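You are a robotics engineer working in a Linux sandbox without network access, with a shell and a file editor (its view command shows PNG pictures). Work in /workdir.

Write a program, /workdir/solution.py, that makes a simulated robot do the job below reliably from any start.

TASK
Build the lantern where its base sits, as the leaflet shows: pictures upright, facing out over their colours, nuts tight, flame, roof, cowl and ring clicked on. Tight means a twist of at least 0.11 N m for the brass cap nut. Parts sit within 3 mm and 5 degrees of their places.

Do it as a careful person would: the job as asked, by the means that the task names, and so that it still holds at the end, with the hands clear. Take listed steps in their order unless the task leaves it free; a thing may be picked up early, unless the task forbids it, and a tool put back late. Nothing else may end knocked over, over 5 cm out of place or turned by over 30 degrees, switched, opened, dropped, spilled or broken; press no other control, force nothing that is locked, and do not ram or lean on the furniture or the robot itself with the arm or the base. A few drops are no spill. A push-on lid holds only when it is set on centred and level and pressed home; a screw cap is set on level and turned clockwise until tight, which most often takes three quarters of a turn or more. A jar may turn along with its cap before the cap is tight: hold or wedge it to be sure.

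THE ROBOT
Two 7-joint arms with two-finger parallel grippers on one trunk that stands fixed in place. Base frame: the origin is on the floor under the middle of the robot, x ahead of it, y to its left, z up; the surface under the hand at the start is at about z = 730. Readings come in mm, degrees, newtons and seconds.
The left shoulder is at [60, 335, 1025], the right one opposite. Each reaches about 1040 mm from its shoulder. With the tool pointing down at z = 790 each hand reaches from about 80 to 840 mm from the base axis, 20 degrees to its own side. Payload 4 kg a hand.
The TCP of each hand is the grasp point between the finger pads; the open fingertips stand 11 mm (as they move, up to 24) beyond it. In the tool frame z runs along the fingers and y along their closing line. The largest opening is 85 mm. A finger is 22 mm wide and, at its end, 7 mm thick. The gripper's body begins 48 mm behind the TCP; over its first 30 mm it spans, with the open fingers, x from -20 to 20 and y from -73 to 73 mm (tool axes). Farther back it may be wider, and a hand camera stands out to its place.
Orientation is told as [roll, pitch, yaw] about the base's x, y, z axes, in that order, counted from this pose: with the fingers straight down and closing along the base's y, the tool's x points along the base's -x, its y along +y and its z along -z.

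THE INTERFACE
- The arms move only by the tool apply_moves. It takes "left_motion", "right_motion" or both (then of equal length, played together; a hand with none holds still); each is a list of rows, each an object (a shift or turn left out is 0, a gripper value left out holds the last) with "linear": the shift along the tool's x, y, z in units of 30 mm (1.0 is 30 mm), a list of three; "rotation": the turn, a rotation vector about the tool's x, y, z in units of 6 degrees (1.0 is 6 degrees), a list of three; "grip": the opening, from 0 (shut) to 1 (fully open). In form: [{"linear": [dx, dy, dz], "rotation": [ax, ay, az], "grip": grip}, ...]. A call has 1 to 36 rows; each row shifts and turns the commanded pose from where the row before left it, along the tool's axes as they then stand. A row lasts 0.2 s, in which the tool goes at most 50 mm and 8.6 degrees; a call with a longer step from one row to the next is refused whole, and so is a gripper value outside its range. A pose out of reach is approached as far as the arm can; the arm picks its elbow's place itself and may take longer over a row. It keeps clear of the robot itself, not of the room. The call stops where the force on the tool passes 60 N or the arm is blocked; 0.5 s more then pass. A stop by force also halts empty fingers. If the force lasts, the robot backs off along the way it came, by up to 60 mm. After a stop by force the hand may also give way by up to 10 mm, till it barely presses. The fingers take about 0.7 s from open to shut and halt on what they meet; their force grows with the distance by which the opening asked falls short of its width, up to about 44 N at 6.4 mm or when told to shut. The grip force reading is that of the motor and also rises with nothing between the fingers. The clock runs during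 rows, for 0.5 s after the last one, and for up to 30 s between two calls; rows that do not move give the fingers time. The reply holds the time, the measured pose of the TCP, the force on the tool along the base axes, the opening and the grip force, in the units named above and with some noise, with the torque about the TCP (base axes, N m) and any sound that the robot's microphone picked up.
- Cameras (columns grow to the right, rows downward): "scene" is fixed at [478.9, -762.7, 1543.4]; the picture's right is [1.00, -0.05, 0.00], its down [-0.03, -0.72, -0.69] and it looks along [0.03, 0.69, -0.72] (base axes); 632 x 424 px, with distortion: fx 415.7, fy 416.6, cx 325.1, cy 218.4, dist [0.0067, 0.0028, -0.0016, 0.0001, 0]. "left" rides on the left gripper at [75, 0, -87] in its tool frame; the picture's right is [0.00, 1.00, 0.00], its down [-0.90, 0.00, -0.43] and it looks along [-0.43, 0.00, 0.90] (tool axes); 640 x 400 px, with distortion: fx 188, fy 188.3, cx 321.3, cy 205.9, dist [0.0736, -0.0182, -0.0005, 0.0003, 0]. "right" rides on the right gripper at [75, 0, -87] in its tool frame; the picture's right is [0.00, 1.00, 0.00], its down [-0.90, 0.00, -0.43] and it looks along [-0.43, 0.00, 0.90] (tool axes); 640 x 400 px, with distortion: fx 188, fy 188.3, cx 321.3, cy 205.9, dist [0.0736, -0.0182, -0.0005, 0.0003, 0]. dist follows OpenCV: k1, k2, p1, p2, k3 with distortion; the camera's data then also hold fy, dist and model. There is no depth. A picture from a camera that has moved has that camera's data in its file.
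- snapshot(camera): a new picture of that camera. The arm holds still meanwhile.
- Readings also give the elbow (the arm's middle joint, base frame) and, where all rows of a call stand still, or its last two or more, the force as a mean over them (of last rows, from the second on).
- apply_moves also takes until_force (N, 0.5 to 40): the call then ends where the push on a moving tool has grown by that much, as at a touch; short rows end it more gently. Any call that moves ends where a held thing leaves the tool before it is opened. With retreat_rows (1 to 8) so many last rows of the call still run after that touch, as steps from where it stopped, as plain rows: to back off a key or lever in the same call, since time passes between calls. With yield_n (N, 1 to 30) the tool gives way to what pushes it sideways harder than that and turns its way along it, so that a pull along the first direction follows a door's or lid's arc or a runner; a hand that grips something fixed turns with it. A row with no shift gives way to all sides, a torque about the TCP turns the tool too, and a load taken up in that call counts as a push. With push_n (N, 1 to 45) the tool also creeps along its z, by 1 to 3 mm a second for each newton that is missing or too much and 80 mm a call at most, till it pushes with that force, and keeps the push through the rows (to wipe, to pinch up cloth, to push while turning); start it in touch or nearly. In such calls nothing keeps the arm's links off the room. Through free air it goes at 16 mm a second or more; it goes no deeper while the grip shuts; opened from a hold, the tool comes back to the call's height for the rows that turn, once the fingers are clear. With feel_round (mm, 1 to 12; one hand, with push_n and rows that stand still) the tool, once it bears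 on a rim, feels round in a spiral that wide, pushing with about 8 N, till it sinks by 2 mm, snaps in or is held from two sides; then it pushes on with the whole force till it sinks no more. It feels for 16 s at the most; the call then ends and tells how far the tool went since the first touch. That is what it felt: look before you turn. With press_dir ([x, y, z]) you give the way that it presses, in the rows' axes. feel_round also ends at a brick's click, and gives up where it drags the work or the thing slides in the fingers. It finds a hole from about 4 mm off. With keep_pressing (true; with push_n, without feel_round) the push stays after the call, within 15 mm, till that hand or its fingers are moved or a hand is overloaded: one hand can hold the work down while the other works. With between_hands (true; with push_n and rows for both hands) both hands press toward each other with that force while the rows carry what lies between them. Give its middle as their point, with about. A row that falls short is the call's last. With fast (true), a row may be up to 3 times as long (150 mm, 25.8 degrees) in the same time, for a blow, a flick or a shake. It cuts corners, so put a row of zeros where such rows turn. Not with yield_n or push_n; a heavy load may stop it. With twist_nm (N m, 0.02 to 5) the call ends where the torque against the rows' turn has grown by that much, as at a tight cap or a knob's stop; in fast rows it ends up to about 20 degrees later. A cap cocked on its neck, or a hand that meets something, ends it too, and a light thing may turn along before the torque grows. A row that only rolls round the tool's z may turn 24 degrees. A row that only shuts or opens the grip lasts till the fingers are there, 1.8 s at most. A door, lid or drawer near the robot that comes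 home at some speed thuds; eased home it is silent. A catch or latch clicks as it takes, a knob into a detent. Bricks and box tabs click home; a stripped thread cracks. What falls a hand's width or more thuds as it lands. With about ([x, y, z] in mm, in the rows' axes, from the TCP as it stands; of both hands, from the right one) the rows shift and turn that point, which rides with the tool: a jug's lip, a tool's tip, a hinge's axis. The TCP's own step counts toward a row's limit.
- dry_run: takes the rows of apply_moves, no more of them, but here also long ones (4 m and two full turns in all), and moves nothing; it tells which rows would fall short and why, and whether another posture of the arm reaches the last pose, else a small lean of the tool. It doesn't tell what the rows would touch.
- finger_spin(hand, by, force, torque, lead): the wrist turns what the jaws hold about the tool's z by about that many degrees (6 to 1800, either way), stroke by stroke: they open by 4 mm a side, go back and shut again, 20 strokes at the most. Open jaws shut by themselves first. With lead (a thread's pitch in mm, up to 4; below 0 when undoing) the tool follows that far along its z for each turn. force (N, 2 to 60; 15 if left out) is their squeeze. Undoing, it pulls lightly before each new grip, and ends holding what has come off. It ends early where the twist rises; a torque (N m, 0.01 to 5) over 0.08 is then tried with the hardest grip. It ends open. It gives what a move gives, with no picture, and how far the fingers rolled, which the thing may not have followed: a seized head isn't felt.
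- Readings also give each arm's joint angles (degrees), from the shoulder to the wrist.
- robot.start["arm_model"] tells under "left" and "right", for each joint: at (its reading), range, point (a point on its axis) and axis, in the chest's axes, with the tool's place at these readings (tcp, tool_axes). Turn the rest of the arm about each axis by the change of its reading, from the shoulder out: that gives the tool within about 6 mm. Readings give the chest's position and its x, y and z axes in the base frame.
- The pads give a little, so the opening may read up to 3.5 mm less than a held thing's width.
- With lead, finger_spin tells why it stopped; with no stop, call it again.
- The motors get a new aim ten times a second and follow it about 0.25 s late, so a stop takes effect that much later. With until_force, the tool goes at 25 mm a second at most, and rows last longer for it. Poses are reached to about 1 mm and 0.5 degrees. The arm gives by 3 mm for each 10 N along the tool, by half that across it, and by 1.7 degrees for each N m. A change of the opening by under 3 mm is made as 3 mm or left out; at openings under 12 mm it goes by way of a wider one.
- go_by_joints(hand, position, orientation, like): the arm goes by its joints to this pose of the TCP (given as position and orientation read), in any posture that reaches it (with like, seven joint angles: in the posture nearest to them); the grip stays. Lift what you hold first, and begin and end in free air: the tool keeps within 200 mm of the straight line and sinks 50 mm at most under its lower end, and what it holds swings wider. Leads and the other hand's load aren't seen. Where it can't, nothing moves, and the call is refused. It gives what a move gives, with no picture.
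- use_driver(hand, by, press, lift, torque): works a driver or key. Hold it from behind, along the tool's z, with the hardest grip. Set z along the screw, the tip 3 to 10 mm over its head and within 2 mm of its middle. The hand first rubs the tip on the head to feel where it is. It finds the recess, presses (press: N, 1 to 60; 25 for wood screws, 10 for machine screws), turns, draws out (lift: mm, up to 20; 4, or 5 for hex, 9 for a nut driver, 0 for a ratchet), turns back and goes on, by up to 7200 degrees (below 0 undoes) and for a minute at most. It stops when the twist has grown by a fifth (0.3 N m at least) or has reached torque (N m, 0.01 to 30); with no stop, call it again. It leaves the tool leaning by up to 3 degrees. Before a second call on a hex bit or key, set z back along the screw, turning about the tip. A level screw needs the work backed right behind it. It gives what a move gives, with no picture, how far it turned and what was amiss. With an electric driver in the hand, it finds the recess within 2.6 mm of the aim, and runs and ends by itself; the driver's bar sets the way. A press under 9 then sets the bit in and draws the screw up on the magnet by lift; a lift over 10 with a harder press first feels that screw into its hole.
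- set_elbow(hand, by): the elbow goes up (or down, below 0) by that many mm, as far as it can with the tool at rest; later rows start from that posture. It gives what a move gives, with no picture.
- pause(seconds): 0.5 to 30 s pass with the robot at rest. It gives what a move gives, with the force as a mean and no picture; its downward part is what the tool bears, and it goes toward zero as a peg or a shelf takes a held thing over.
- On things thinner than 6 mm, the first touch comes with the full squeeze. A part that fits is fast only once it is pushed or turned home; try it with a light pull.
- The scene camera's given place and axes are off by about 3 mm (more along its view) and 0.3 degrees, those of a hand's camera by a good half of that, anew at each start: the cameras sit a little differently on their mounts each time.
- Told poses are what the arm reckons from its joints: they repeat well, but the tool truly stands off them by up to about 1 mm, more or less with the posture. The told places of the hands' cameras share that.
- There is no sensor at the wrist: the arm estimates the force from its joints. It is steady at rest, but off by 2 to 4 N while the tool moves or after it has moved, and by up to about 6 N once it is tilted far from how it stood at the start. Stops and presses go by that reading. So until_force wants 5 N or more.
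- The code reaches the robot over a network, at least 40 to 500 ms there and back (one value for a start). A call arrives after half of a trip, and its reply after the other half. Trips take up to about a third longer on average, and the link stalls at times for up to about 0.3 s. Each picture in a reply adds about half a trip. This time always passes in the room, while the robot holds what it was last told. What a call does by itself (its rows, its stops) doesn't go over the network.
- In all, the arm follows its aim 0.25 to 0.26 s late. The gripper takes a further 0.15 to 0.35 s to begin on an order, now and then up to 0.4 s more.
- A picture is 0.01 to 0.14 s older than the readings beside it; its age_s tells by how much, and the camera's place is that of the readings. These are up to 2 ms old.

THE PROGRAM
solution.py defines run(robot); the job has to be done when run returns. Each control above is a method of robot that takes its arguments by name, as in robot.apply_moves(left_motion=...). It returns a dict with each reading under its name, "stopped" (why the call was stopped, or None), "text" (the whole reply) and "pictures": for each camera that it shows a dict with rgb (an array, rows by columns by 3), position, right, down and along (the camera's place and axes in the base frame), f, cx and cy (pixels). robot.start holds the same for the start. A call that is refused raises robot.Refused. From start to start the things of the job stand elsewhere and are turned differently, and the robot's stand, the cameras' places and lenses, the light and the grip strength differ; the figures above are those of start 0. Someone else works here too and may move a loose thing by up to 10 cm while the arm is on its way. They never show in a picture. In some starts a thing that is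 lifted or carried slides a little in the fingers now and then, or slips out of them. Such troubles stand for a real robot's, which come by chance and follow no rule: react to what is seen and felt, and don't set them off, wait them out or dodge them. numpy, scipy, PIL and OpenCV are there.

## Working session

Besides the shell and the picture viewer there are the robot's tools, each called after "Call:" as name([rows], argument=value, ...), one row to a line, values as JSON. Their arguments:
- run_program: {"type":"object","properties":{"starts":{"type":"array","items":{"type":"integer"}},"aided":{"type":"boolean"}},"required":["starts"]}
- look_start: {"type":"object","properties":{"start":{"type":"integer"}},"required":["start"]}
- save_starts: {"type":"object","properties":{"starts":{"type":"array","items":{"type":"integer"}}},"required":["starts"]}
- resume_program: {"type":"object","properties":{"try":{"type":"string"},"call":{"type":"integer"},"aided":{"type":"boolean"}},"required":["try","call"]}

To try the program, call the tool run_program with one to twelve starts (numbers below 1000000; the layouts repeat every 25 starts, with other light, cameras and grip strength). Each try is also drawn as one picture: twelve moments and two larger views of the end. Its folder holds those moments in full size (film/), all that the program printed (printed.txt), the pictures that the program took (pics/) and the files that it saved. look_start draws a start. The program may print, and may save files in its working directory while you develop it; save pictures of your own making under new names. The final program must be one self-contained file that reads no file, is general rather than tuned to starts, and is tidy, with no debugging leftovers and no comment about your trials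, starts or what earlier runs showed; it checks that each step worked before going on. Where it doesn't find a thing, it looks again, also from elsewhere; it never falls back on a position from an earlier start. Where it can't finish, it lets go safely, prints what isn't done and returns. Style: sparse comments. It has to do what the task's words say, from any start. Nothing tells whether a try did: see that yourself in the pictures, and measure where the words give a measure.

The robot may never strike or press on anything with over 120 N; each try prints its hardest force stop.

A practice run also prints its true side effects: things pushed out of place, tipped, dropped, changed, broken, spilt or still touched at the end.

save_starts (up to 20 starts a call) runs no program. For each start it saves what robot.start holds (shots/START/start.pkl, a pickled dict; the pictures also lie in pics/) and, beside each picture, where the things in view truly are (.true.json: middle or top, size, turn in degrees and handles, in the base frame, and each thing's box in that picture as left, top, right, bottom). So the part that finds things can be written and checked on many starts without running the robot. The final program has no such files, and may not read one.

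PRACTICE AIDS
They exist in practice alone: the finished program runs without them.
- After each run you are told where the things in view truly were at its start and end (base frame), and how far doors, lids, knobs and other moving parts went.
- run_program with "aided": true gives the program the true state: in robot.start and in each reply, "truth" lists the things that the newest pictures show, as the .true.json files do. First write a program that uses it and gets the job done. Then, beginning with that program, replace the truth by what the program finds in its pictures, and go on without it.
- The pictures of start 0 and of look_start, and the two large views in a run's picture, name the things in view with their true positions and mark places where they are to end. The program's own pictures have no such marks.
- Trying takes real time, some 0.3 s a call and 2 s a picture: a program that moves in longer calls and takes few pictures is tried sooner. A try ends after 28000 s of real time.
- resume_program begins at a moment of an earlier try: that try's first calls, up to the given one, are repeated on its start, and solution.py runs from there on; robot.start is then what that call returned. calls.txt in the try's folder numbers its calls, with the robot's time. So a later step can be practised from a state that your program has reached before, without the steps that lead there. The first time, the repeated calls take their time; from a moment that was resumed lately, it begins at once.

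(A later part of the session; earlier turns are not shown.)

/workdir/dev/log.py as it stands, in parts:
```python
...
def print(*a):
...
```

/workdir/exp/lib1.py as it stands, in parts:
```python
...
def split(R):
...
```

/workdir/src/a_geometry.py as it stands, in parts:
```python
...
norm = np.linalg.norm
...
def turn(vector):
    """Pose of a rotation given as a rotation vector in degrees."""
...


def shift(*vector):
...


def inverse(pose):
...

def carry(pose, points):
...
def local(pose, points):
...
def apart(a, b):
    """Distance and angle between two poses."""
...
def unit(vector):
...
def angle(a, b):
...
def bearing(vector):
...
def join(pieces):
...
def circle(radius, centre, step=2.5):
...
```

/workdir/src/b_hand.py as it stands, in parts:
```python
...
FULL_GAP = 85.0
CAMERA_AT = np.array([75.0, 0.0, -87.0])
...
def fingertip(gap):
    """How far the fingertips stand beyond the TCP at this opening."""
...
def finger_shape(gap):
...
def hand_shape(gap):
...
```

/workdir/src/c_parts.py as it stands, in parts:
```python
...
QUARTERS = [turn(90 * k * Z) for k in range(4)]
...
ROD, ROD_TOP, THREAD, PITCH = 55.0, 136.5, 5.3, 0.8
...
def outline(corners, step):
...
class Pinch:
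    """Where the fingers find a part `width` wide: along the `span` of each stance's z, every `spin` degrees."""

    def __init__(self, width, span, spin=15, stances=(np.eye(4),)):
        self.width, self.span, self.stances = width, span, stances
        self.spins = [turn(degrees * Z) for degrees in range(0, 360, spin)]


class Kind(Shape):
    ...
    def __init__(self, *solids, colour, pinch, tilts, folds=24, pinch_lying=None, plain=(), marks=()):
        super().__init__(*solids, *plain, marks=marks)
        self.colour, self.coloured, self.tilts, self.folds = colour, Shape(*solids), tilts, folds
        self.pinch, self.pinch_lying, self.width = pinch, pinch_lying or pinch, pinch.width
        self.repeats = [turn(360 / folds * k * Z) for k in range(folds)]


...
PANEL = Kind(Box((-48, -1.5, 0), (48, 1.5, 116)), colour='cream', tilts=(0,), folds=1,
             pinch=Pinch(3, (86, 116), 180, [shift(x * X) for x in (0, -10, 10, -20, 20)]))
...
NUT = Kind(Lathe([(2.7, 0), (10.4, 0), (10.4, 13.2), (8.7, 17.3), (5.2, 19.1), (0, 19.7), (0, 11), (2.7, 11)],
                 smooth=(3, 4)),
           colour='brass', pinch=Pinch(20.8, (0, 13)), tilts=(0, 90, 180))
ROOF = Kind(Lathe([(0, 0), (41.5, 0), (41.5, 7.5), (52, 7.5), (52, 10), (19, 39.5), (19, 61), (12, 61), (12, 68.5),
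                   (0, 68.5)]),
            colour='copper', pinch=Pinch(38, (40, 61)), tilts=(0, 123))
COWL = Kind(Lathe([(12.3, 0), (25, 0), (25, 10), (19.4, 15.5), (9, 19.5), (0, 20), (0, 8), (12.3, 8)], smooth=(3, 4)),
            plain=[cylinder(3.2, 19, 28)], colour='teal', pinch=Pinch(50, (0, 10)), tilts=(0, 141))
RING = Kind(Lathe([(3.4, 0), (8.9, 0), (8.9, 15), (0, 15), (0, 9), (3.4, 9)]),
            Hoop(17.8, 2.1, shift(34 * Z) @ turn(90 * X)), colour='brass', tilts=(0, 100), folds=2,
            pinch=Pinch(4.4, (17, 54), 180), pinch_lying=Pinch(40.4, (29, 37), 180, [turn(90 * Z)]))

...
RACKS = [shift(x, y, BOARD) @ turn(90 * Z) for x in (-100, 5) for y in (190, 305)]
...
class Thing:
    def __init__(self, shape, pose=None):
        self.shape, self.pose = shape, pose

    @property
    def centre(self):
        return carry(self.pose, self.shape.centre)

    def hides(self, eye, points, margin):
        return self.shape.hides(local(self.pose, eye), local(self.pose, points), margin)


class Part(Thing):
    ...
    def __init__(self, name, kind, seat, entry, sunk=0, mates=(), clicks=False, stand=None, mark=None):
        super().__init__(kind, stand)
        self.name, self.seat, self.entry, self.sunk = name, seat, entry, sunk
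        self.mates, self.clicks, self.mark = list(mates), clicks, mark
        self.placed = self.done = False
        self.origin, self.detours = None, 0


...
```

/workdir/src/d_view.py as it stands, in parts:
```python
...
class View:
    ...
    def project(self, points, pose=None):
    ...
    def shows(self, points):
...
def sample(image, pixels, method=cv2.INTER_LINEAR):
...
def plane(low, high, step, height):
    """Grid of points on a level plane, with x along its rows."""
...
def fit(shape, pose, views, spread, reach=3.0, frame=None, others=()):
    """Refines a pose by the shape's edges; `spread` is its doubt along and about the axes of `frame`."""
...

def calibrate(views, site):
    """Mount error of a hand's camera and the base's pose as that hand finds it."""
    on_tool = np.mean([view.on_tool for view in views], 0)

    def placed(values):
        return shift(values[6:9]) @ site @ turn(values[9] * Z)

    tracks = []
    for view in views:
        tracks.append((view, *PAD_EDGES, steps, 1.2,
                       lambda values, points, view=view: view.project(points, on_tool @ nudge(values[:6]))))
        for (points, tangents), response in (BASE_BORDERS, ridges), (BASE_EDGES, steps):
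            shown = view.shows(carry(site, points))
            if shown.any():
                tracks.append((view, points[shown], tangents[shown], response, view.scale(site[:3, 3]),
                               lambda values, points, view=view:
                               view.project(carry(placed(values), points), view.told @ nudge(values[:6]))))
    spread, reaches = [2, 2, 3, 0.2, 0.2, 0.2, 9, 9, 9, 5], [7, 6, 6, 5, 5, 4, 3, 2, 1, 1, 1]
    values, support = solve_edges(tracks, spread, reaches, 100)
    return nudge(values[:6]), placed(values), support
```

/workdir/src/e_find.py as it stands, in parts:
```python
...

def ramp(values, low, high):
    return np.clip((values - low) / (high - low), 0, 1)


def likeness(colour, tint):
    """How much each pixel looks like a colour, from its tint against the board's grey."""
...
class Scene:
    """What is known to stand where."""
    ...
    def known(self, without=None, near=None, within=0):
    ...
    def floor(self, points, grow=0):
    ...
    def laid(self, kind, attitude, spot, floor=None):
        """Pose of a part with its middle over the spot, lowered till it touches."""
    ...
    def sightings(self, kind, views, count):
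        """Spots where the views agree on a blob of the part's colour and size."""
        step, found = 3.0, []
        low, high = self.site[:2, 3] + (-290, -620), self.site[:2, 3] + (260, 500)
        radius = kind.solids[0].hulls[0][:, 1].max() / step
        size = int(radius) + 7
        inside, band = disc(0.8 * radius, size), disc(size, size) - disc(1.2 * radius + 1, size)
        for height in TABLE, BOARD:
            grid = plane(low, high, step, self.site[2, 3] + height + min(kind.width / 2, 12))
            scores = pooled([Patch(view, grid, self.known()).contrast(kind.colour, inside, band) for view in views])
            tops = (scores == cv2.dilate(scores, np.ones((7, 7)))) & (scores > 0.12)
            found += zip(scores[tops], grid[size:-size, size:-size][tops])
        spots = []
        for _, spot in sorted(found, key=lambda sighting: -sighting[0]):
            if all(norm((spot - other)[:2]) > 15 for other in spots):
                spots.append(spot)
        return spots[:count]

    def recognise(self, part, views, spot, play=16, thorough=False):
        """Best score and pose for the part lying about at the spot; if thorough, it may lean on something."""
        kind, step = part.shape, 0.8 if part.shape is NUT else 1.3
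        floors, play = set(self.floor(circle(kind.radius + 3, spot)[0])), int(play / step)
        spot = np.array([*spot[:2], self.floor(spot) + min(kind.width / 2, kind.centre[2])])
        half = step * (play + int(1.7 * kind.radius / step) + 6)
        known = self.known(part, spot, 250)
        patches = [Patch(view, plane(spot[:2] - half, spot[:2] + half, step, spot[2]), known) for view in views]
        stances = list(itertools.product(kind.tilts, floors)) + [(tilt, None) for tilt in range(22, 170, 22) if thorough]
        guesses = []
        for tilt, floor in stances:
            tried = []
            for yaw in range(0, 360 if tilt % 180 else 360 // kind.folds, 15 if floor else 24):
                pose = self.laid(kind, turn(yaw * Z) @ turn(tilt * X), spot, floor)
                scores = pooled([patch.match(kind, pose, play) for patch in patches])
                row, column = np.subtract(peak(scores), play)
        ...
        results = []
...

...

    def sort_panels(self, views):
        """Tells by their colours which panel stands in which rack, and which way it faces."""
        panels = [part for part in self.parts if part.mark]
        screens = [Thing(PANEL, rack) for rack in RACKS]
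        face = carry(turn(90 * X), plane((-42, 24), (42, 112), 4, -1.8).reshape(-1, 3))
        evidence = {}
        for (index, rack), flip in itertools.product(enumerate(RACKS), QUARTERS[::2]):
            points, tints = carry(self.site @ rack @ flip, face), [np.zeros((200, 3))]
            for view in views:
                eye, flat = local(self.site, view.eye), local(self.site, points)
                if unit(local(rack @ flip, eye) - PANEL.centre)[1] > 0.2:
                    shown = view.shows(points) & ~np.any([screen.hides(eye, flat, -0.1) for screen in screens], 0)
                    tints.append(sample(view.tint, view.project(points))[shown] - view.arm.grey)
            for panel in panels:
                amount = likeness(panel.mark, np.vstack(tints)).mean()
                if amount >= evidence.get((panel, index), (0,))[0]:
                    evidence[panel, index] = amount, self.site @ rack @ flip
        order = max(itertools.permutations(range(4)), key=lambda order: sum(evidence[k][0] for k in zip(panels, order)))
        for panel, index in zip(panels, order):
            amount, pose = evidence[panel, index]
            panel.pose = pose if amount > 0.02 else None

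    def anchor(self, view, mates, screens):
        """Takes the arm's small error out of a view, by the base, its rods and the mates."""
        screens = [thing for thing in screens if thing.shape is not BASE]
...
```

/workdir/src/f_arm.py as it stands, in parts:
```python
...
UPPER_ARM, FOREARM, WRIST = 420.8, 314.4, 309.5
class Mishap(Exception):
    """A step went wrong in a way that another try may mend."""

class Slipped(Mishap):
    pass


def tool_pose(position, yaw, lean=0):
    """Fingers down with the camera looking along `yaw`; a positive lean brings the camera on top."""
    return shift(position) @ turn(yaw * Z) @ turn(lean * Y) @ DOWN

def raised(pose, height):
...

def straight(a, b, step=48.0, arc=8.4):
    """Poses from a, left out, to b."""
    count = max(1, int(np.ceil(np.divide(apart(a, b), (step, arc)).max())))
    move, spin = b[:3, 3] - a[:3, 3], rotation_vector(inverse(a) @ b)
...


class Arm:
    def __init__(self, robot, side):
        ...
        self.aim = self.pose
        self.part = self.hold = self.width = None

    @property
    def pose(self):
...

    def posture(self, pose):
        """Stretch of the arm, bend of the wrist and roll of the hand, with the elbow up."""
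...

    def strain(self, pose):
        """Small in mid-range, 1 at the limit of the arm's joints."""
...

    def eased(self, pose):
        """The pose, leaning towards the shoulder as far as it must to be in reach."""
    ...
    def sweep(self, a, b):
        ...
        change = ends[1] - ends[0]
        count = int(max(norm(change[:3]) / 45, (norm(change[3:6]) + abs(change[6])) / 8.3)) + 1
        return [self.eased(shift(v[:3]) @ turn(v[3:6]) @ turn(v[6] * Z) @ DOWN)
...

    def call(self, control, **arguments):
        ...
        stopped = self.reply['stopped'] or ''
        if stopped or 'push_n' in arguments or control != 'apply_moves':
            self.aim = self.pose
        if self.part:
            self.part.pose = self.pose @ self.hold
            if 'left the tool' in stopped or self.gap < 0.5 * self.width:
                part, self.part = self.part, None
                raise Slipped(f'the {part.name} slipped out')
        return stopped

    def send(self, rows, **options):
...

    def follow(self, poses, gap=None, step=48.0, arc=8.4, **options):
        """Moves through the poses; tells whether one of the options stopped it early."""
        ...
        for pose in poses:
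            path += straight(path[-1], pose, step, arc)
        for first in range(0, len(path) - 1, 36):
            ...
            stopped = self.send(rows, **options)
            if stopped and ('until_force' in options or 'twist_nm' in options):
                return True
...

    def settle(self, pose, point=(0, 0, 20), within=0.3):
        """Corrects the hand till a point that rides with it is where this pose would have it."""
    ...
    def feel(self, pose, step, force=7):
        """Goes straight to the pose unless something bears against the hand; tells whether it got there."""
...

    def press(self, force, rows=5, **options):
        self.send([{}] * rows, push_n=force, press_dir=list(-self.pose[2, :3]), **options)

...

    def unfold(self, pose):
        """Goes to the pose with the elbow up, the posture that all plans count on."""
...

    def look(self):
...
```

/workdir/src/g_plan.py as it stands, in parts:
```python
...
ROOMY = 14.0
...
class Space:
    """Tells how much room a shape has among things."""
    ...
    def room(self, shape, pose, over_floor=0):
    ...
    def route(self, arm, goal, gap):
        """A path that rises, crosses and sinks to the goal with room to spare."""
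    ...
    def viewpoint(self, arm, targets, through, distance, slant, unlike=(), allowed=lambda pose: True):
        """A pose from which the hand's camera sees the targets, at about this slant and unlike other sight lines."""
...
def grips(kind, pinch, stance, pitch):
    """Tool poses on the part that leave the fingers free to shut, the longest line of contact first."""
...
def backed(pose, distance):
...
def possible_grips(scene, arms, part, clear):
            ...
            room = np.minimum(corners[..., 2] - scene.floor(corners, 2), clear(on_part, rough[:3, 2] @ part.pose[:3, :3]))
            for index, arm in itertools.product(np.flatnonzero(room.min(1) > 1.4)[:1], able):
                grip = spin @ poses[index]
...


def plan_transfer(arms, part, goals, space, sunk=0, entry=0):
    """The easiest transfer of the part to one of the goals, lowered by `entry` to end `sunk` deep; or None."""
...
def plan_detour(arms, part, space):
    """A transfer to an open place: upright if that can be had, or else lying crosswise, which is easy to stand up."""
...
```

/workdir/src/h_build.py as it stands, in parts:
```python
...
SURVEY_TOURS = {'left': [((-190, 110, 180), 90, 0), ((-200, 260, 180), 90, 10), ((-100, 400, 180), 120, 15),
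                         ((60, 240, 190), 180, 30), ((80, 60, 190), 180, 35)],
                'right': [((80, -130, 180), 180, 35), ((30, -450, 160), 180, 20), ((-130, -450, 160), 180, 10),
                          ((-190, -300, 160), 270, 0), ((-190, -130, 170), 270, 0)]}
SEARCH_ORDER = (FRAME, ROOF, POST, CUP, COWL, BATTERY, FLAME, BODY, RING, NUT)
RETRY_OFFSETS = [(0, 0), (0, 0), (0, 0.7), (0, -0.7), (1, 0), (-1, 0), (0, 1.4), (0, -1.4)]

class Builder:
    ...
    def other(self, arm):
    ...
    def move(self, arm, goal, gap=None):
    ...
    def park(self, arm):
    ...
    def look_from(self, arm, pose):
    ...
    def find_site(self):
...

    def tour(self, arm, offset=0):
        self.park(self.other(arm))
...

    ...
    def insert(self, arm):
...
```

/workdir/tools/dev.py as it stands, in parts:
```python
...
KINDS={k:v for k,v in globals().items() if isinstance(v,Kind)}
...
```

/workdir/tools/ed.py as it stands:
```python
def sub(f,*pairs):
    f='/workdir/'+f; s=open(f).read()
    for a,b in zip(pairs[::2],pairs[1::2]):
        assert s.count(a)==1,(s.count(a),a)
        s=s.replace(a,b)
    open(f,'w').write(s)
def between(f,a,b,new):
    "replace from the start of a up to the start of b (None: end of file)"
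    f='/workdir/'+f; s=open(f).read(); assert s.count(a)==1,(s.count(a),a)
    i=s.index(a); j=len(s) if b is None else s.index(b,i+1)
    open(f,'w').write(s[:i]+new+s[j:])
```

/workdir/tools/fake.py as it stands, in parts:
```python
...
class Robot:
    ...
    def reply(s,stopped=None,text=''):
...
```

View /tmp/m.png

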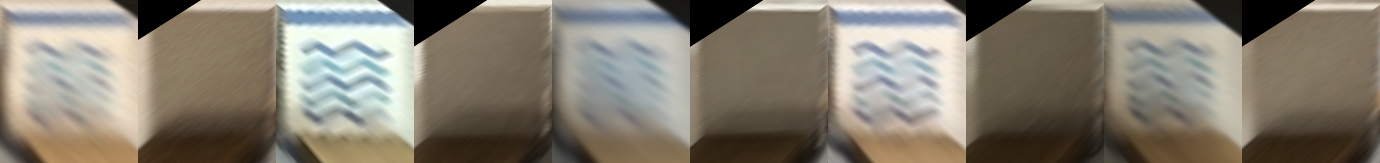

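```bash
cd /workdir && python - <<'E'
import sys; sys.path.insert(0,'tools')
from ed import *
# ---- parts
sub('src/c_parts.py',"""        self.placed = self.done = False
""","""        self.certain = stand is not None
        self.placed = self.done = False
""")
# ---- views
sub('src/d_view.py',"""def calibrate(views, site):""",'''def fit_held(shape, pose, views, pads, others):
    """Pose of a held part: where it was taken, unless the views show that it has slid between the pads."""
    best, support = fit(shape, pose, views, (1, 0.3, 0.3, 0.2, 0.4, 0.3), 4, pads, others)
    bar = support + 0.1
    for _ in range(3):
        tilts = [(0, y, 0) for y in (0, -4, 4, -8, 8)] + [(x, y, 0) for x in (-3, 3) for y in (-4, 0, 4) if support < 0.4]
        guesses = [shift(-drop * Z) @ pads @ turn(tilt) @ inverse(pads) @ best for drop in (0, 4, 9, 14) for tilt in tilts]
        pose, support = max((fit(shape, guess, views, (2, 0.3, 3, 0.4, 3, 0.4), 4, pads, others) for guess in guesses),
                            key=lambda result: result[1])
        if support < bar:
            break
        best, bar = pose, support + 0.02
    return best


def calibrate(views, site):''')
# ---- find
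sub('src/e_find.py',"""        floors, play = set(self.floor(circle(kind.radius + 3, spot)[0])), int(play / step)
        spot = np.array([*spot[:2], self.floor(spot) + min(kind.width / 2, kind.centre[2])])
""","""        floors, play = set(self.floor(circle(kind.radius + 3, spot)[0])), int(play / step)
        stances = list(itertools.product(kind.tilts, floors)) + [(tilt, None) for tilt in range(22, 170, 22) if thorough]
        if part.pose is None:
            spot = np.array([*spot[:2], self.floor(spot) + min(kind.pinch_lying.width / 2, kind.centre[2])])
        elif part.pose[2, 2] > 0.99 and all(abs(part.pose[2, 3] - floor) > 2 for floor in floors):
            stances.append((0, part.pose[2, 3]))
""","""        stances = list(itertools.product(kind.tilts, floors)) + [(tilt, None) for tilt in range(22, 170, 22) if thorough]
        guesses = []
""","""        guesses = []
""","""15 if floor else 24):""","""24 if not floor else 15 if kind.radius < 30 else 8):""")
between('src/e_find.py',"    def sort_panels(","    def anchor(",'''    def sort_panels(self, views):
        """Tells by their colours which panel stands in which rack and which way it faces, and whether that is plain."""
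        panels = [part for part in self.parts if part.mark]
        screens = [Thing(PANEL, rack) for rack in RACKS]
        face = carry(turn(90 * X), plane((-42, 24), (42, 112), 4, -1.8).reshape(-1, 3))
        evidence = {}
        for (index, rack), flip in itertools.product(enumerate(RACKS), QUARTERS[::2]):
            points, tints = carry(self.site @ rack @ flip, face), [np.zeros((200, 3))]
            for view in views:
                eye, flat = local(self.site, view.eye), local(self.site, points)
                if unit(local(rack @ flip, eye) - PANEL.centre)[1] > 0.2:
                    shown = view.shows(points) & ~np.any([screen.hides(eye, flat, -0.1) for screen in screens], 0)
                    tints.append(sample(view.tint, view.project(points))[shown] - view.arm.grey - PAPER_TINT)
            for panel in panels:
                amount = likeness(panel.mark, np.vstack(tints)).mean()
                if amount >= evidence.get((panel, index), (0,))[0]:
                    evidence[panel, index] = amount, self.site @ rack @ flip
        order = max(itertools.permutations(range(4)), key=lambda order: sum(evidence[k][0] for k in zip(panels, order)))
        for panel, index in zip(panels, order):
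            amount, panel.pose = evidence[panel, index]
            panel.certain = amount > 0.012
        return all(panel.certain for panel in panels)

''')
sub('src/e_find.py',"""def ramp(values""","""PAPER_TINT = (0, 0.07, 0)


def ramp(values""")
E
grep -n "kind.width\|shape.width" src/*.py; python - <<'E'
import sys; sys.path.insert(0,'/workdir/tools')
from dev import *
for k,K in KINDS.items(): print(k,round(K.radius,1),K.centre,len(K.points))
E
```

```text
src/e_find.py:140:            grid = plane(low, high, step, self.site[2, 3] + height + min(kind.width / 2, 12))
src/g_plan.py:154:        return part.shape.width / 2 - points[..., :2] @ unit(approach[:2])
CUP 26.6 [ 0.   0.  11.5] 416
BODY 27.6 [ 0.  0. 20.] 452
BATTERY 28.2 [ 0.  0. 25.] 384
FLAME 30.2 [ 0.   0.  23.5] 432
POST 64.6 [ 0.  0. 63.] 450
PANEL 75.3 [ 0.  0. 58.] 1050
FRAME 96.2 [0. 0. 4.] 1416
NUT 14.3 [0.   0.   9.85] 168
ROOF 58.5 [ 0.    0.   34.25] 1168
COWL 28.7 [ 0.  0. 14.] 404
RING 28.4 [ 0.    0.   26.95] 288
```

```bash
cd /workdir && python - <<'E'
import sys; sys.path.insert(0,'tools')
from ed import *
sub('src/e_find.py',"""        if part.pose is None:
            spot = np.array([*spot[:2], self.floor(spot) + min(kind.pinch_lying.width / 2, kind.centre[2])])
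        elif part.pose[2, 2] > 0.99 and all(abs(part.pose[2, 3] - floor) > 2 for floor in floors):
""","""        if part.pose is not None and part.pose[2, 2] > 0.99 and min(abs(part.pose[2, 3] - f) for f in floors) > 2:
""","def recognise(self, part, views, spot, play=16, thorough=False):","def recognise(self, part, views, spot, thorough=False):",
"""        floors, play = set(self.floor(circle(kind.radius + 3, spot)[0])), int(play / step)
""","""        floors, play = set(self.floor(circle(kind.radius + 3, spot)[0])), int(max(16, kind.radius - kind.foot) / step)
""","""        radius = kind.solids[0].hulls[0][:, 1].max() / step
""","""        radius = kind.foot / step
""","min(kind.width / 2, 12))","min(kind.foot, 12))")
sub('src/c_parts.py',"""        self.pinch, self.pinch_lying, self.width = pinch, pinch_lying or pinch, pinch.width
""","""        self.pinch, self.pinch_lying, self.foot = pinch, pinch_lying or pinch, self.hulls[0][:, 1].max()
""")
sub('src/g_plan.py',"""        return part.shape.width / 2 - points[..., :2] @ unit(approach[:2])
""","""        up = np.append(-norm(goals[0][:2, 2]) * unit(approach[:2]), goals[0][2, 2])
        return points @ up - np.min(part.shape.corners @ up)
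""","np.flatnonzero(room.min(1) > 1.4)[:1]","np.flatnonzero(room.min(1) > pinch.clearance)[:1]")
sub('src/c_parts.py',"""    def __init__(self, width, span, spin=15, stances=(np.eye(4),)):
        self.width, self.span, self.stances = width, span, stances
""","""    def __init__(self, width, span, spin=15, stances=(np.eye(4),), clearance=1.4):
        self.width, self.span, self.stances, self.clearance = width, span, stances, clearance
""","Pinch(40.4, (29, 37), 180, [turn(90 * Z)])","Pinch(40.4, (29, 37), 180, [turn(90 * Z)], -0.3)")
# ---- arm
sub('src/f_arm.py',"""        self.part = self.hold = self.width = None
""","""        self.part = self.hold = self.width = None
        self.sounds = ''
""","""    @property
    def hand(self):""","""    @property
    def load(self):
        \"\"\"Upward force on the tool.\"\"\"
        return self.reply[self.side + '_contact_force'][2]

    @property
    def hand(self):""","""        if stopped or 'push_n' in arguments or control != 'apply_moves':
            self.aim = self.pose
""","""        self.sounds += ''.join(row for row in self.reply['text'].splitlines() if row.startswith('heard'))
        if stopped or control != 'apply_moves':
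            self.aim = self.pose
""","""                part, self.part = self.part, None
                raise Slipped(f'the {part.name} slipped out')
""","""                part, self.part, self.aim = self.part, None, self.pose
                raise Slipped(f'the {part.name} slipped out')
""","def straight(a, b, step=48.0, arc=8.4):","def straight(a, b, step):","(step, arc)).max()","(step, 8.4)).max()",
"def follow(self, poses, gap=None, step=48.0, arc=8.4, **options):","def follow(self, poses, gap=None, step=36.0, **options):",
"straight(path[-1], pose, step, arc)","straight(path[-1], pose, step)",
"if stopped and ('until_force' in options or 'twist_nm' in options):","if stopped and options:","norm(change[:3]) / 45","norm(change[:3]) / 34")
between('src/f_arm.py',"    def posture(","    def strain(",'''    def elbow(self, pose):
        way = self.wrist(pose) - self.shoulder
        stretch, along = norm(way), unit(way)
        share = min((UPPER_ARM ** 2 - FOREARM ** 2 + stretch ** 2) / (2 * stretch), UPPER_ARM)
        return self.shoulder + share * along + np.sqrt(UPPER_ARM ** 2 - share ** 2) * unit(Z - along * along[2])

    def bones(self, pose):
        joints = [self.shoulder, self.elbow(pose), self.wrist(pose), carry(pose, -160 * Z)]
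        return join(outline(joints, 40))[0]

    def posture(self, pose):
        """Stretch of the arm, bend of the wrist and roll of the hand, with the elbow up."""
        wrist = self.wrist(pose)
        forearm = unit(wrist - self.elbow(pose)) @ pose[:3, :3]
        return norm(wrist - self.shoulder), np.degrees(np.arccos(forearm[2])), bearing(forearm)

''')
between('src/f_arm.py',"    def press(","    def unfold(",'''    def feel_round(self):
        self.send([{}] * 2, push_n=8, press_dir=list(-self.pose[2, :3]), feel_round=3)
        self.aim = self.pose

    def set_gap(self, gap):
        self.send([{'grip': min(gap / FULL_GAP, 1.0)}])

''')
between('src/h_build.py',"    def tour(",None,'''    def tour(self, arm, offset=0, extra=()):
        self.park(self.other(arm))
        views = []
        for place, yaw, lean in [*SURVEY_TOURS[arm.side], *extra]:
            pose = tool_pose(carry(self.scene.site, place) + offset, yaw, lean)
            while self.space(arm).room(hand_shape(FULL_GAP), arm.eased(pose)) < ROOMY:
                pose = shift(-10, 0, 15) @ pose
            views.append(self.look_from(arm, pose))
        return views

    def survey(self):
        """Finds the base, calibrates both cameras on it and finds the parts."""
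        self.scene, views, sites = Scene(self.find_site()), [], []
        for arm in self.arms:
            site, seen = self.calibrate(arm)
            sites.append(site)
            views += seen + self.tour(arm)
        site = shift(np.mean(sites, 0)[:3, 3]) @ turn(bearing(np.mean(sites, 0)[:3, 0]) * Z)
        for arm, own in zip(self.arms, sites):
            arm.bias = site[:3, 3] - own[:3, 3]
            arm.aim = arm.pose
        self.scene = Scene(site)
        for offset in SEARCH_OFFSETS[::-1]:
            if self.scene.sort_panels(views):
                break
            views += self.tour(self.arms[0], offset)
        else:
            raise Mishap('the pictures on the panels cannot be made out')
        self.discover(views)

    def discover(self, views):
        for kind in SEARCH_ORDER:
            missing = [part for part in self.scene.parts if part.shape is kind and part.pose is None]
            if missing:
                self.scene.discover(missing, views)

    def search(self, part):
        for offset in SEARCH_OFFSETS:
            views = []
            for arm in self.arms:
                views += self.tour(arm, offset, [((x, 50 * arm.sign, 210), 180, lean) for x, lean in [(-190, 10), (20, 30)]])
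            self.discover(views)
            if part.pose is not None:
                return
        raise Lost(f'the {part.name} is nowhere in sight')

    def inspect(self, part):
        """Close pictures of a part from different sides."""
        targets, views = circle(0.6 * part.shape.radius, part.centre, 99)[0], []
        for arm in sorted(self.arms, key=lambda arm: norm(arm.shoulder - part.centre)):
            for slant in (45, 45, 10)[:3 - len(views)]:
                self.park(self.other(arm))
                pose = self.space(arm).viewpoint(arm, targets, [part], 100 + part.shape.radius, slant,
                                                 [part.centre - view.eye for view in views])
                if pose is not None:
                    views.append(self.look_from(arm, pose))
        if not views:
            raise Mishap(f'no camera gets near the {part.name}')
        return views

    def locate(self, part):
        """Makes sure of a loose part's pose, searching for it if it is not where it was."""
        for _ in range(3):
            if part.pose is None:
                self.search(part)
            views, spot = self.inspect(part), part.centre
            score, pose = self.scene.recognise(part, views, spot)
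            if score < 0.62 and len(part.shape.tilts) > 1:
                score, pose = self.scene.recognise(part, views, spot, thorough=True)
            if score > 0.42:
                flipped = part.shape is PANEL and pose[:3, 1] @ part.pose[:3, 1] < 0
                part.pose = pose @ QUARTERS[2 * flipped]
                return
            part.pose = None
            self.scene.discover([part], views)
        raise Mishap(f'the {part.name} cannot be made out')

    def sight(self, arm, helper):
        """Measures the held part and its mates in the same pictures; returns its seat as the mates truly stand."""
        part, views = arm.part, [hand.look() for hand in (arm, helper) if hand]
        things = self.scene.known(None, part.seat[:3, 3], 200) + [Thing(finger_shape(round(arm.gap)), arm.pose)]
        for view in views:
            self.scene.anchor(view, part.mates, things)
        for mate in part.mates:
            mate.pose = fit(mate.shape, mate.seat, views, (0.8, 0.8, 0.4, 0.5, 0.5, 2.5), 2.5,
                            others=[thing for thing in things if thing is not mate])[0]
        tool, others = shift(views[0].offset) @ arm.pose, [thing for thing in things if thing is not part]
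        pads = tool_pose(carry(tool, (fingertip(arm.gap) - 10) * Z), bearing(tool[:3, 1]) - 90)
        part.pose = fit_held(part.shape, tool @ arm.hold, views, pads, others)
        arm.hold = inverse(tool) @ part.pose
        part.pose = arm.pose @ arm.hold
        return shift(-views[0].offset) @ true_seat(part)

    # ------------------------------------------------------------ handling

    def plan(self, part, things=None):
        """A transfer of the part straight to its seat, or None."""
        if part.pose[2, 2] < 0.8 and part.shape is not NUT:
            return None
        space = Space(self.scene, things or self.scene.known(part))
        goals = [part.seat @ repeat for repeat in part.shape.repeats]
        return plan_transfer(self.arms, part, goals, space, part.sunk, part.entry)

    def pick(self, part, transfer):
        arm, kind = transfer.arm, part.shape
        self.park(self.other(arm))
        ready = arm.eased(backed(part.pose @ transfer.grip, 50))
        self.move(arm, ready, transfer.opening)
        part.certain = False
        pose, support = fit(kind, part.pose, [arm.look()], (2, 2, 0.2, 0.5, 0.5, 3), 3.5,
                            others=self.scene.known(part, part.centre, 150))
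        if support < 0.2:
            raise Mishap(f'the {part.name} has moved')
        part.pose, part.origin, tool = pose, pose, pose @ transfer.grip
        arm.follow([backed(tool, 35)])
        if arm.feel(backed(tool, 4), 8):
            arm.follow([tool])
            arm.settle(tool, within=0.8)
            arm.set_gap(0)
        if abs(arm.gap - transfer.width) > min(2.5, transfer.width / 2):
            arm.set_gap(transfer.opening)
            arm.follow([ready], step=15)
            raise Mishap(f'the fingers missed the {part.name}')
        missed = local(arm.pose, tool[:3, 3]) * (1, 0, 1)
        arm.part, arm.hold, arm.width = part, shift(missed) @ inverse(transfer.grip), transfer.width
        self.lift(arm)

    def lift(self, arm):
        """Draws the held part straight up, clear of its stand or its seat."""
        part, tool = arm.part, arm.aim
        across, up = np.split(local(part.seat, part.pose[:3, 3]), [2])
        height = max(part.entry + 5 - up[0], 5) if norm(across) < 10 else 25
        if norm(across) < 10 and not arm.feel(raised(tool, height), 5, 12):
            raise Mishap(f'the {part.name} is stuck')
        arm.follow([raised(tool, height), arm.eased(raised(tool, height + 20))], step=12)

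    def release(self, arm):
        arm.part = None
        arm.set_gap(arm.width + 10)
        arm.follow([backed(arm.aim, 20), arm.eased(backed(arm.aim, 42))], step=12)

    def put_down(self, arm, goal):
        tool = goal @ inverse(arm.hold)
        self.move(arm, arm.eased(raised(tool, 42)))
        arm.feel(raised(tool, 4), 5)
        arm.feel(raised(tool, -0.5), 1)
        self.release(arm)

    def post_helper(self, arm):
        """Brings the free hand's camera to where it sees the held part and its mates from the side."""
        helper, part = self.other(arm), arm.part
        wide, _, high = part.shape.corners.max(0)
        targets = carry(part.pose, [(x * wide, 0, z) for x in (-0.8, 0, 0.8) for z in (-20, 0, high / 3, high / 1.5)])
        lowered = Thing(arm.hand.shape, part.seat @ inverse(arm.hold))
        space = Space(self.scene, self.scene.known() + [arm.hand, lowered])
        bones = cKDTree(np.vstack([arm.bones(arm.pose), arm.bones(lowered.pose)]))
        unlike = [part.centre - carry(arm.pose, CAMERA_AT)] + [part.seat[:3, 0]] * 4 * (part.shape is PANEL)
        pose = space.viewpoint(helper, targets, [part, lowered], 110 + 0.6 * part.shape.radius, 65, unlike,
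                               lambda pose: bones.query(helper.bones(pose))[0].min() > 160)
        try:
            if pose is not None:
                helper.follow(space.route(helper, pose, FULL_GAP), FULL_GAP)
                return helper
        except Mishap:
            self.park(helper)
        return None

    def lower(self, arm, seat):
        """Slides the held part down to its seat; returns how far above that it stops."""
        part = arm.part
        mouth = max(part.entry - 17, 0)
        for height, step in (mouth, 1.2), (min(mouth, 10), 5), (-1.5, 1.5):
            proud = part.pose[2, 3] - seat[2, 3]
            if proud > height + 1 and not arm.feel(raised(arm.aim, height - proud), step):
                break
        return part.pose[2, 3] - seat[2, 3]

    def click(self, arm):
        """Presses the held part, harder and harder, till it snaps home or begins to slide in the fingers."""
        start, height = arm.aim, arm.pose[2, 3]
        while 'snap' not in arm.sounds and arm.load < 44 and arm.pose[2, 3] > height - 4.5:
            arm.follow([raised(arm.aim, -2.5)] * 2, step=1.5)
        arm.follow([start], step=5)
        return 'snap' in arm.sounds

    def caught(self, arm, free_load):
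        """Tries with a light pull whether the held nut has caught the thread."""
        start = arm.aim
        arm.follow([raised(start, arm.pose[2, 3] + 3.5 - start[2, 3])] * 2, step=2)
        pull = free_load - arm.load
        arm.follow([start], step=2)
        return pull > 4

    def insert(self, arm):
        part, arm.sounds = arm.part, ''

        def over(seat, height):
            return raised(seat, part.entry + height) @ inverse(arm.hold)

        self.move(arm, arm.eased(over(true_seat(part), 25)))
        helper = self.post_helper(arm)
        for offset in RETRY_OFFSETS:
            seat = self.sight(arm, helper)
            aimed = over(seat @ shift(*offset, 0), 2)
            arm.feel(raised(aimed, 3), 5)
            arm.follow([aimed])
            arm.settle(aimed, arm.hold[:3, 3])
            free_load = arm.load
            proud = self.lower(arm, seat)
            if proud > 3 and part.shape is not PANEL:
                arm.feel_round()
                proud = self.lower(arm, seat)
            if 3 < proud < 25:
                seat = self.sight(arm, helper)
                proud = self.lower(arm, seat)
            if part.clicks:
                home = proud < 5 and self.click(arm)
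            elif part.shape is NUT:
                home = self.caught(arm, free_load)
            else:
                home = proud < (25 if part.shape is PANEL else 3)
            if home:
                part.pose, part.placed = part.seat, True
                return self.release(arm)
            arm.follow([raised(arm.aim, max(part.entry + 7 - proud, 7))], step=8)
        raise Mishap(f'the {part.name} does not go home')

    def tighten(self, nut):
        width, options = NUT.pinch.width, []
        for arm, lean in itertools.product(self.arms, range(0, 20)):
            heading = bearing(nut.seat[:3, 3] - arm.shoulder) + 180
            tool = backed(tool_pose(carry(nut.seat, (8 + lean / 5) * Z), heading, lean), fingertip(width) - 5)
            options.append((lean + arm.strain(tool) if arm.strain(raised(tool, 3)) < 1 else np.inf, arm, tool))
        _, arm, tool = min(options, key=lambda option: option[0])
        self.park(self.other(arm))
        self.move(arm, arm.eased(raised(tool, 35)), width + 12)
        if not arm.feel(raised(tool, 3), 5):
            raise Mishap('the fingers do not get round the cap nut')
        arm.follow([tool])
        arm.settle(tool, within=0.5)
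        for _ in range(3):
            arm.call('finger_spin', hand=arm.side, by=1500, force=20, torque=0.16, lead=PITCH / 2)
            tight = 'rose to the torque' in arm.reply['text']
            if tight:
                break
        nut.pose = raised(nut.seat, -THREAD)
        arm.follow([arm.eased(raised(arm.aim, 35))], step=12)
        if not tight:
            raise Mishap('a cap nut does not get tight')

    def recover(self):
        """Puts back what a hand still holds and brings both hands clear."""
        for arm in sorted(self.arms, key=lambda arm: arm.part is not None):
            if arm.part:
                self.lift(arm)
                self.put_down(arm, arm.part.origin)
            try:
                self.park(arm)
            except Mishap:
                arm.feel(arm.eased(raised(backed(arm.aim, 30), 30)), 5, 15)
                self.park(arm)

    def fallen(self, part):
        """Where to look first for a part that has slipped out."""
        for pose in part.origin, part.seat:
            if norm((part.centre - carry(pose, part.shape.centre))[:2]) < 15:
                return pose
        return self.scene.laid(part.shape, shift(-part.pose[:3, 3]) @ part.pose, part.centre)

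    def set_aside(self, part):
        transfer = plan_detour(self.arms, part, Space(self.scene, self.scene.known(part)))
        if not transfer:
            raise Mishap(f'the {part.name} cannot be reached')
        self.pick(part, transfer)
        self.put_down(transfer.arm, transfer.goal)

    def clear_ahead(self, part):
        """Moves a part out while it can be had, if the lantern would hem it in by the time it is due."""
        index = self.scene.parts.index(part)
        built = [Thing(earlier.shape, earlier.seat) for earlier in self.scene.parts[:index]]
        things = self.scene.jig + built + [later for later in self.scene.parts[index + 1:] if later.pose is not None]
        if part.pose is not None and apart(part.pose, self.scene.site)[0] < 220:
            transfer = self.plan(part, things) or plan_detour(self.arms, part, Space(self.scene, things))
            if not transfer or transfer.cost > 6:
                self.locate(part)
                if plan_detour(self.arms, part, Space(self.scene, self.scene.known(part))):
                    self.set_aside(part)

    def install(self, part):
        while not part.placed:
            if not part.certain:
                self.locate(part)
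            if not part.clicks and any(np.less(apart(part.pose, part.seat @ r), (2, 8)).all() for r in part.shape.repeats):
                part.placed = True
            elif transfer := self.plan(part):
                part.seat = transfer.goal
                self.pick(part, transfer)
                self.insert(transfer.arm)
            elif part.detours < 6:
                part.detours += 1
                self.set_aside(part)
            else:
                raise Lost(f'the {part.name} offers no grip')
        if part.shape is NUT:
            self.tighten(part)
        part.done = True

    def persist(self, step, part, tries=6):
        for attempt in range(tries):
            try:
                if attempt:
                    self.recover()
                return step(part)
            except Mishap as mishap:
                print(f'Trouble: {mishap}.')
                if isinstance(mishap, Slipped):
                    part.pose = self.fallen(part)
        raise Lost(f'the {part.name} could not be fitted')

    def build(self):
        self.survey()
        for part in self.scene.parts:
            if part.shape in (NUT, ROOF, COWL, RING):
                self.persist(self.clear_ahead, part)
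        for part in self.scene.parts:
            self.persist(self.install, part)
        self.recover()


def true_seat(part):
    """The part's seat, moved as its mates stand off theirs where it meets them."""
    if not part.mates:
        return part.seat
    mouth = raised(part.seat, part.entry)
    nominal = np.array([np.clip(local(mouth, mate.seat[:3, 3]), -46, 46) * X for mate in part.mates])
    actual = np.array([carry(inverse(mouth) @ mate.pose @ inverse(mate.seat) @ mouth, point)
                       for mate, point in zip(part.mates, nominal)])
    skew = np.degrees(actual[:, 1] @ nominal[:, 0] / (nominal[:, 0] @ nominal[:, 0] + 1))
    return part.seat @ shift(*actual.mean(0)[:2], 0) @ turn(skew * Z)


def run(robot):
    builder = Builder(robot)
    try:
        builder.build()
    except (Mishap, Lost) as trouble:
        print(f'Stopped: {trouble}.')
''')
sub('src/h_build.py',"RETRY_OFFSETS = ","SEARCH_OFFSETS = [(0, 0, 0), (50, 60, -10), (-30, -70, 0)]\nRETRY_OFFSETS = ")
sub('src/f_arm.py',"""class Slipped(Mishap):
    pass
""","""class Slipped(Mishap):
    \"\"\"The held part has left the fingers.\"\"\"


class Lost(Exception):
    \"\"\"The job cannot be finished.\"\"\"
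""")
E
cat > /tmp/a.py <<'E'
import sys; sys.path.insert(0,'/workdir/tools')
from dev import *
sc=Scene(shift(660,-25,759)); pose=sc.laid(RING,turn(100*X),np.array([550,-200,740.])); print(pose[:3,3],carry(pose,[(20,0,34)]))
for pitch in (-45,-60,-75,-90,45,60,75,90):
    P,w=grips(RING,RING.pinch_lying,0,pitch); tip=fingertip(40.4)
    for p,ww in zip(P,w):
        T=pose@p; low=carry(T,[(x,0,tip) for x in (-11,11)])[:,2].min()-739
        if low>-0.3: print(pitch,'lean %.0f'%angle(T[:3,2],-Z),'worth %.1f low %.1f'%(ww,low),'vertex',local(p,(0,0,34))-(0,0,tip)); break
for pitch in (0,10,20): P,w=grips(RING,RING.pinch,0,pitch); print(pitch,w[0],carry(P[0],[(x,0,fingertip(4.4)) for x in (-11,11)]).ravel())
E
python /tmp/a.py
```

```text
[ 550.   -173.46  750.37] [[ 570.   -206.94  744.47]]
-45 lean 145 worth 7.7 low 10.0 vertex [ -0.71   0.   -13.71]
-60 lean 160 worth 7.6 low 12.2 vertex [ -0.87   0.   -11.5 ]
-75 lean 175 worth 7.6 low 15.6 vertex [ -0.97  -0.   -11.26]
-90 lean 170 worth 7.5 low 16.5 vertex [ -1.  -0. -13.]
45 lean 55 worth 4.3 low -0.3 vertex [ 8.71 -0.   -6.71]
60 lean 40 worth 4.2 low 0.0 vertex [ 7.87 -0.   -4.5 ]
75 lean 25 worth 5.1 low -0.1 vertex [ 6.97 -0.   -4.26]
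90 lean 10 worth 6.4 low 0.3 vertex [ 4.  0. -4.]
0 25.800000000000004 [ 11.    0.   17.5 -11.    0.   17.5]
10 26.050708492819552 [  8.05   0.    17.83 -13.61   0.    21.65]
20 26.984562529325956 [  5.21   0.    17.64 -15.47   0.    25.17]
```

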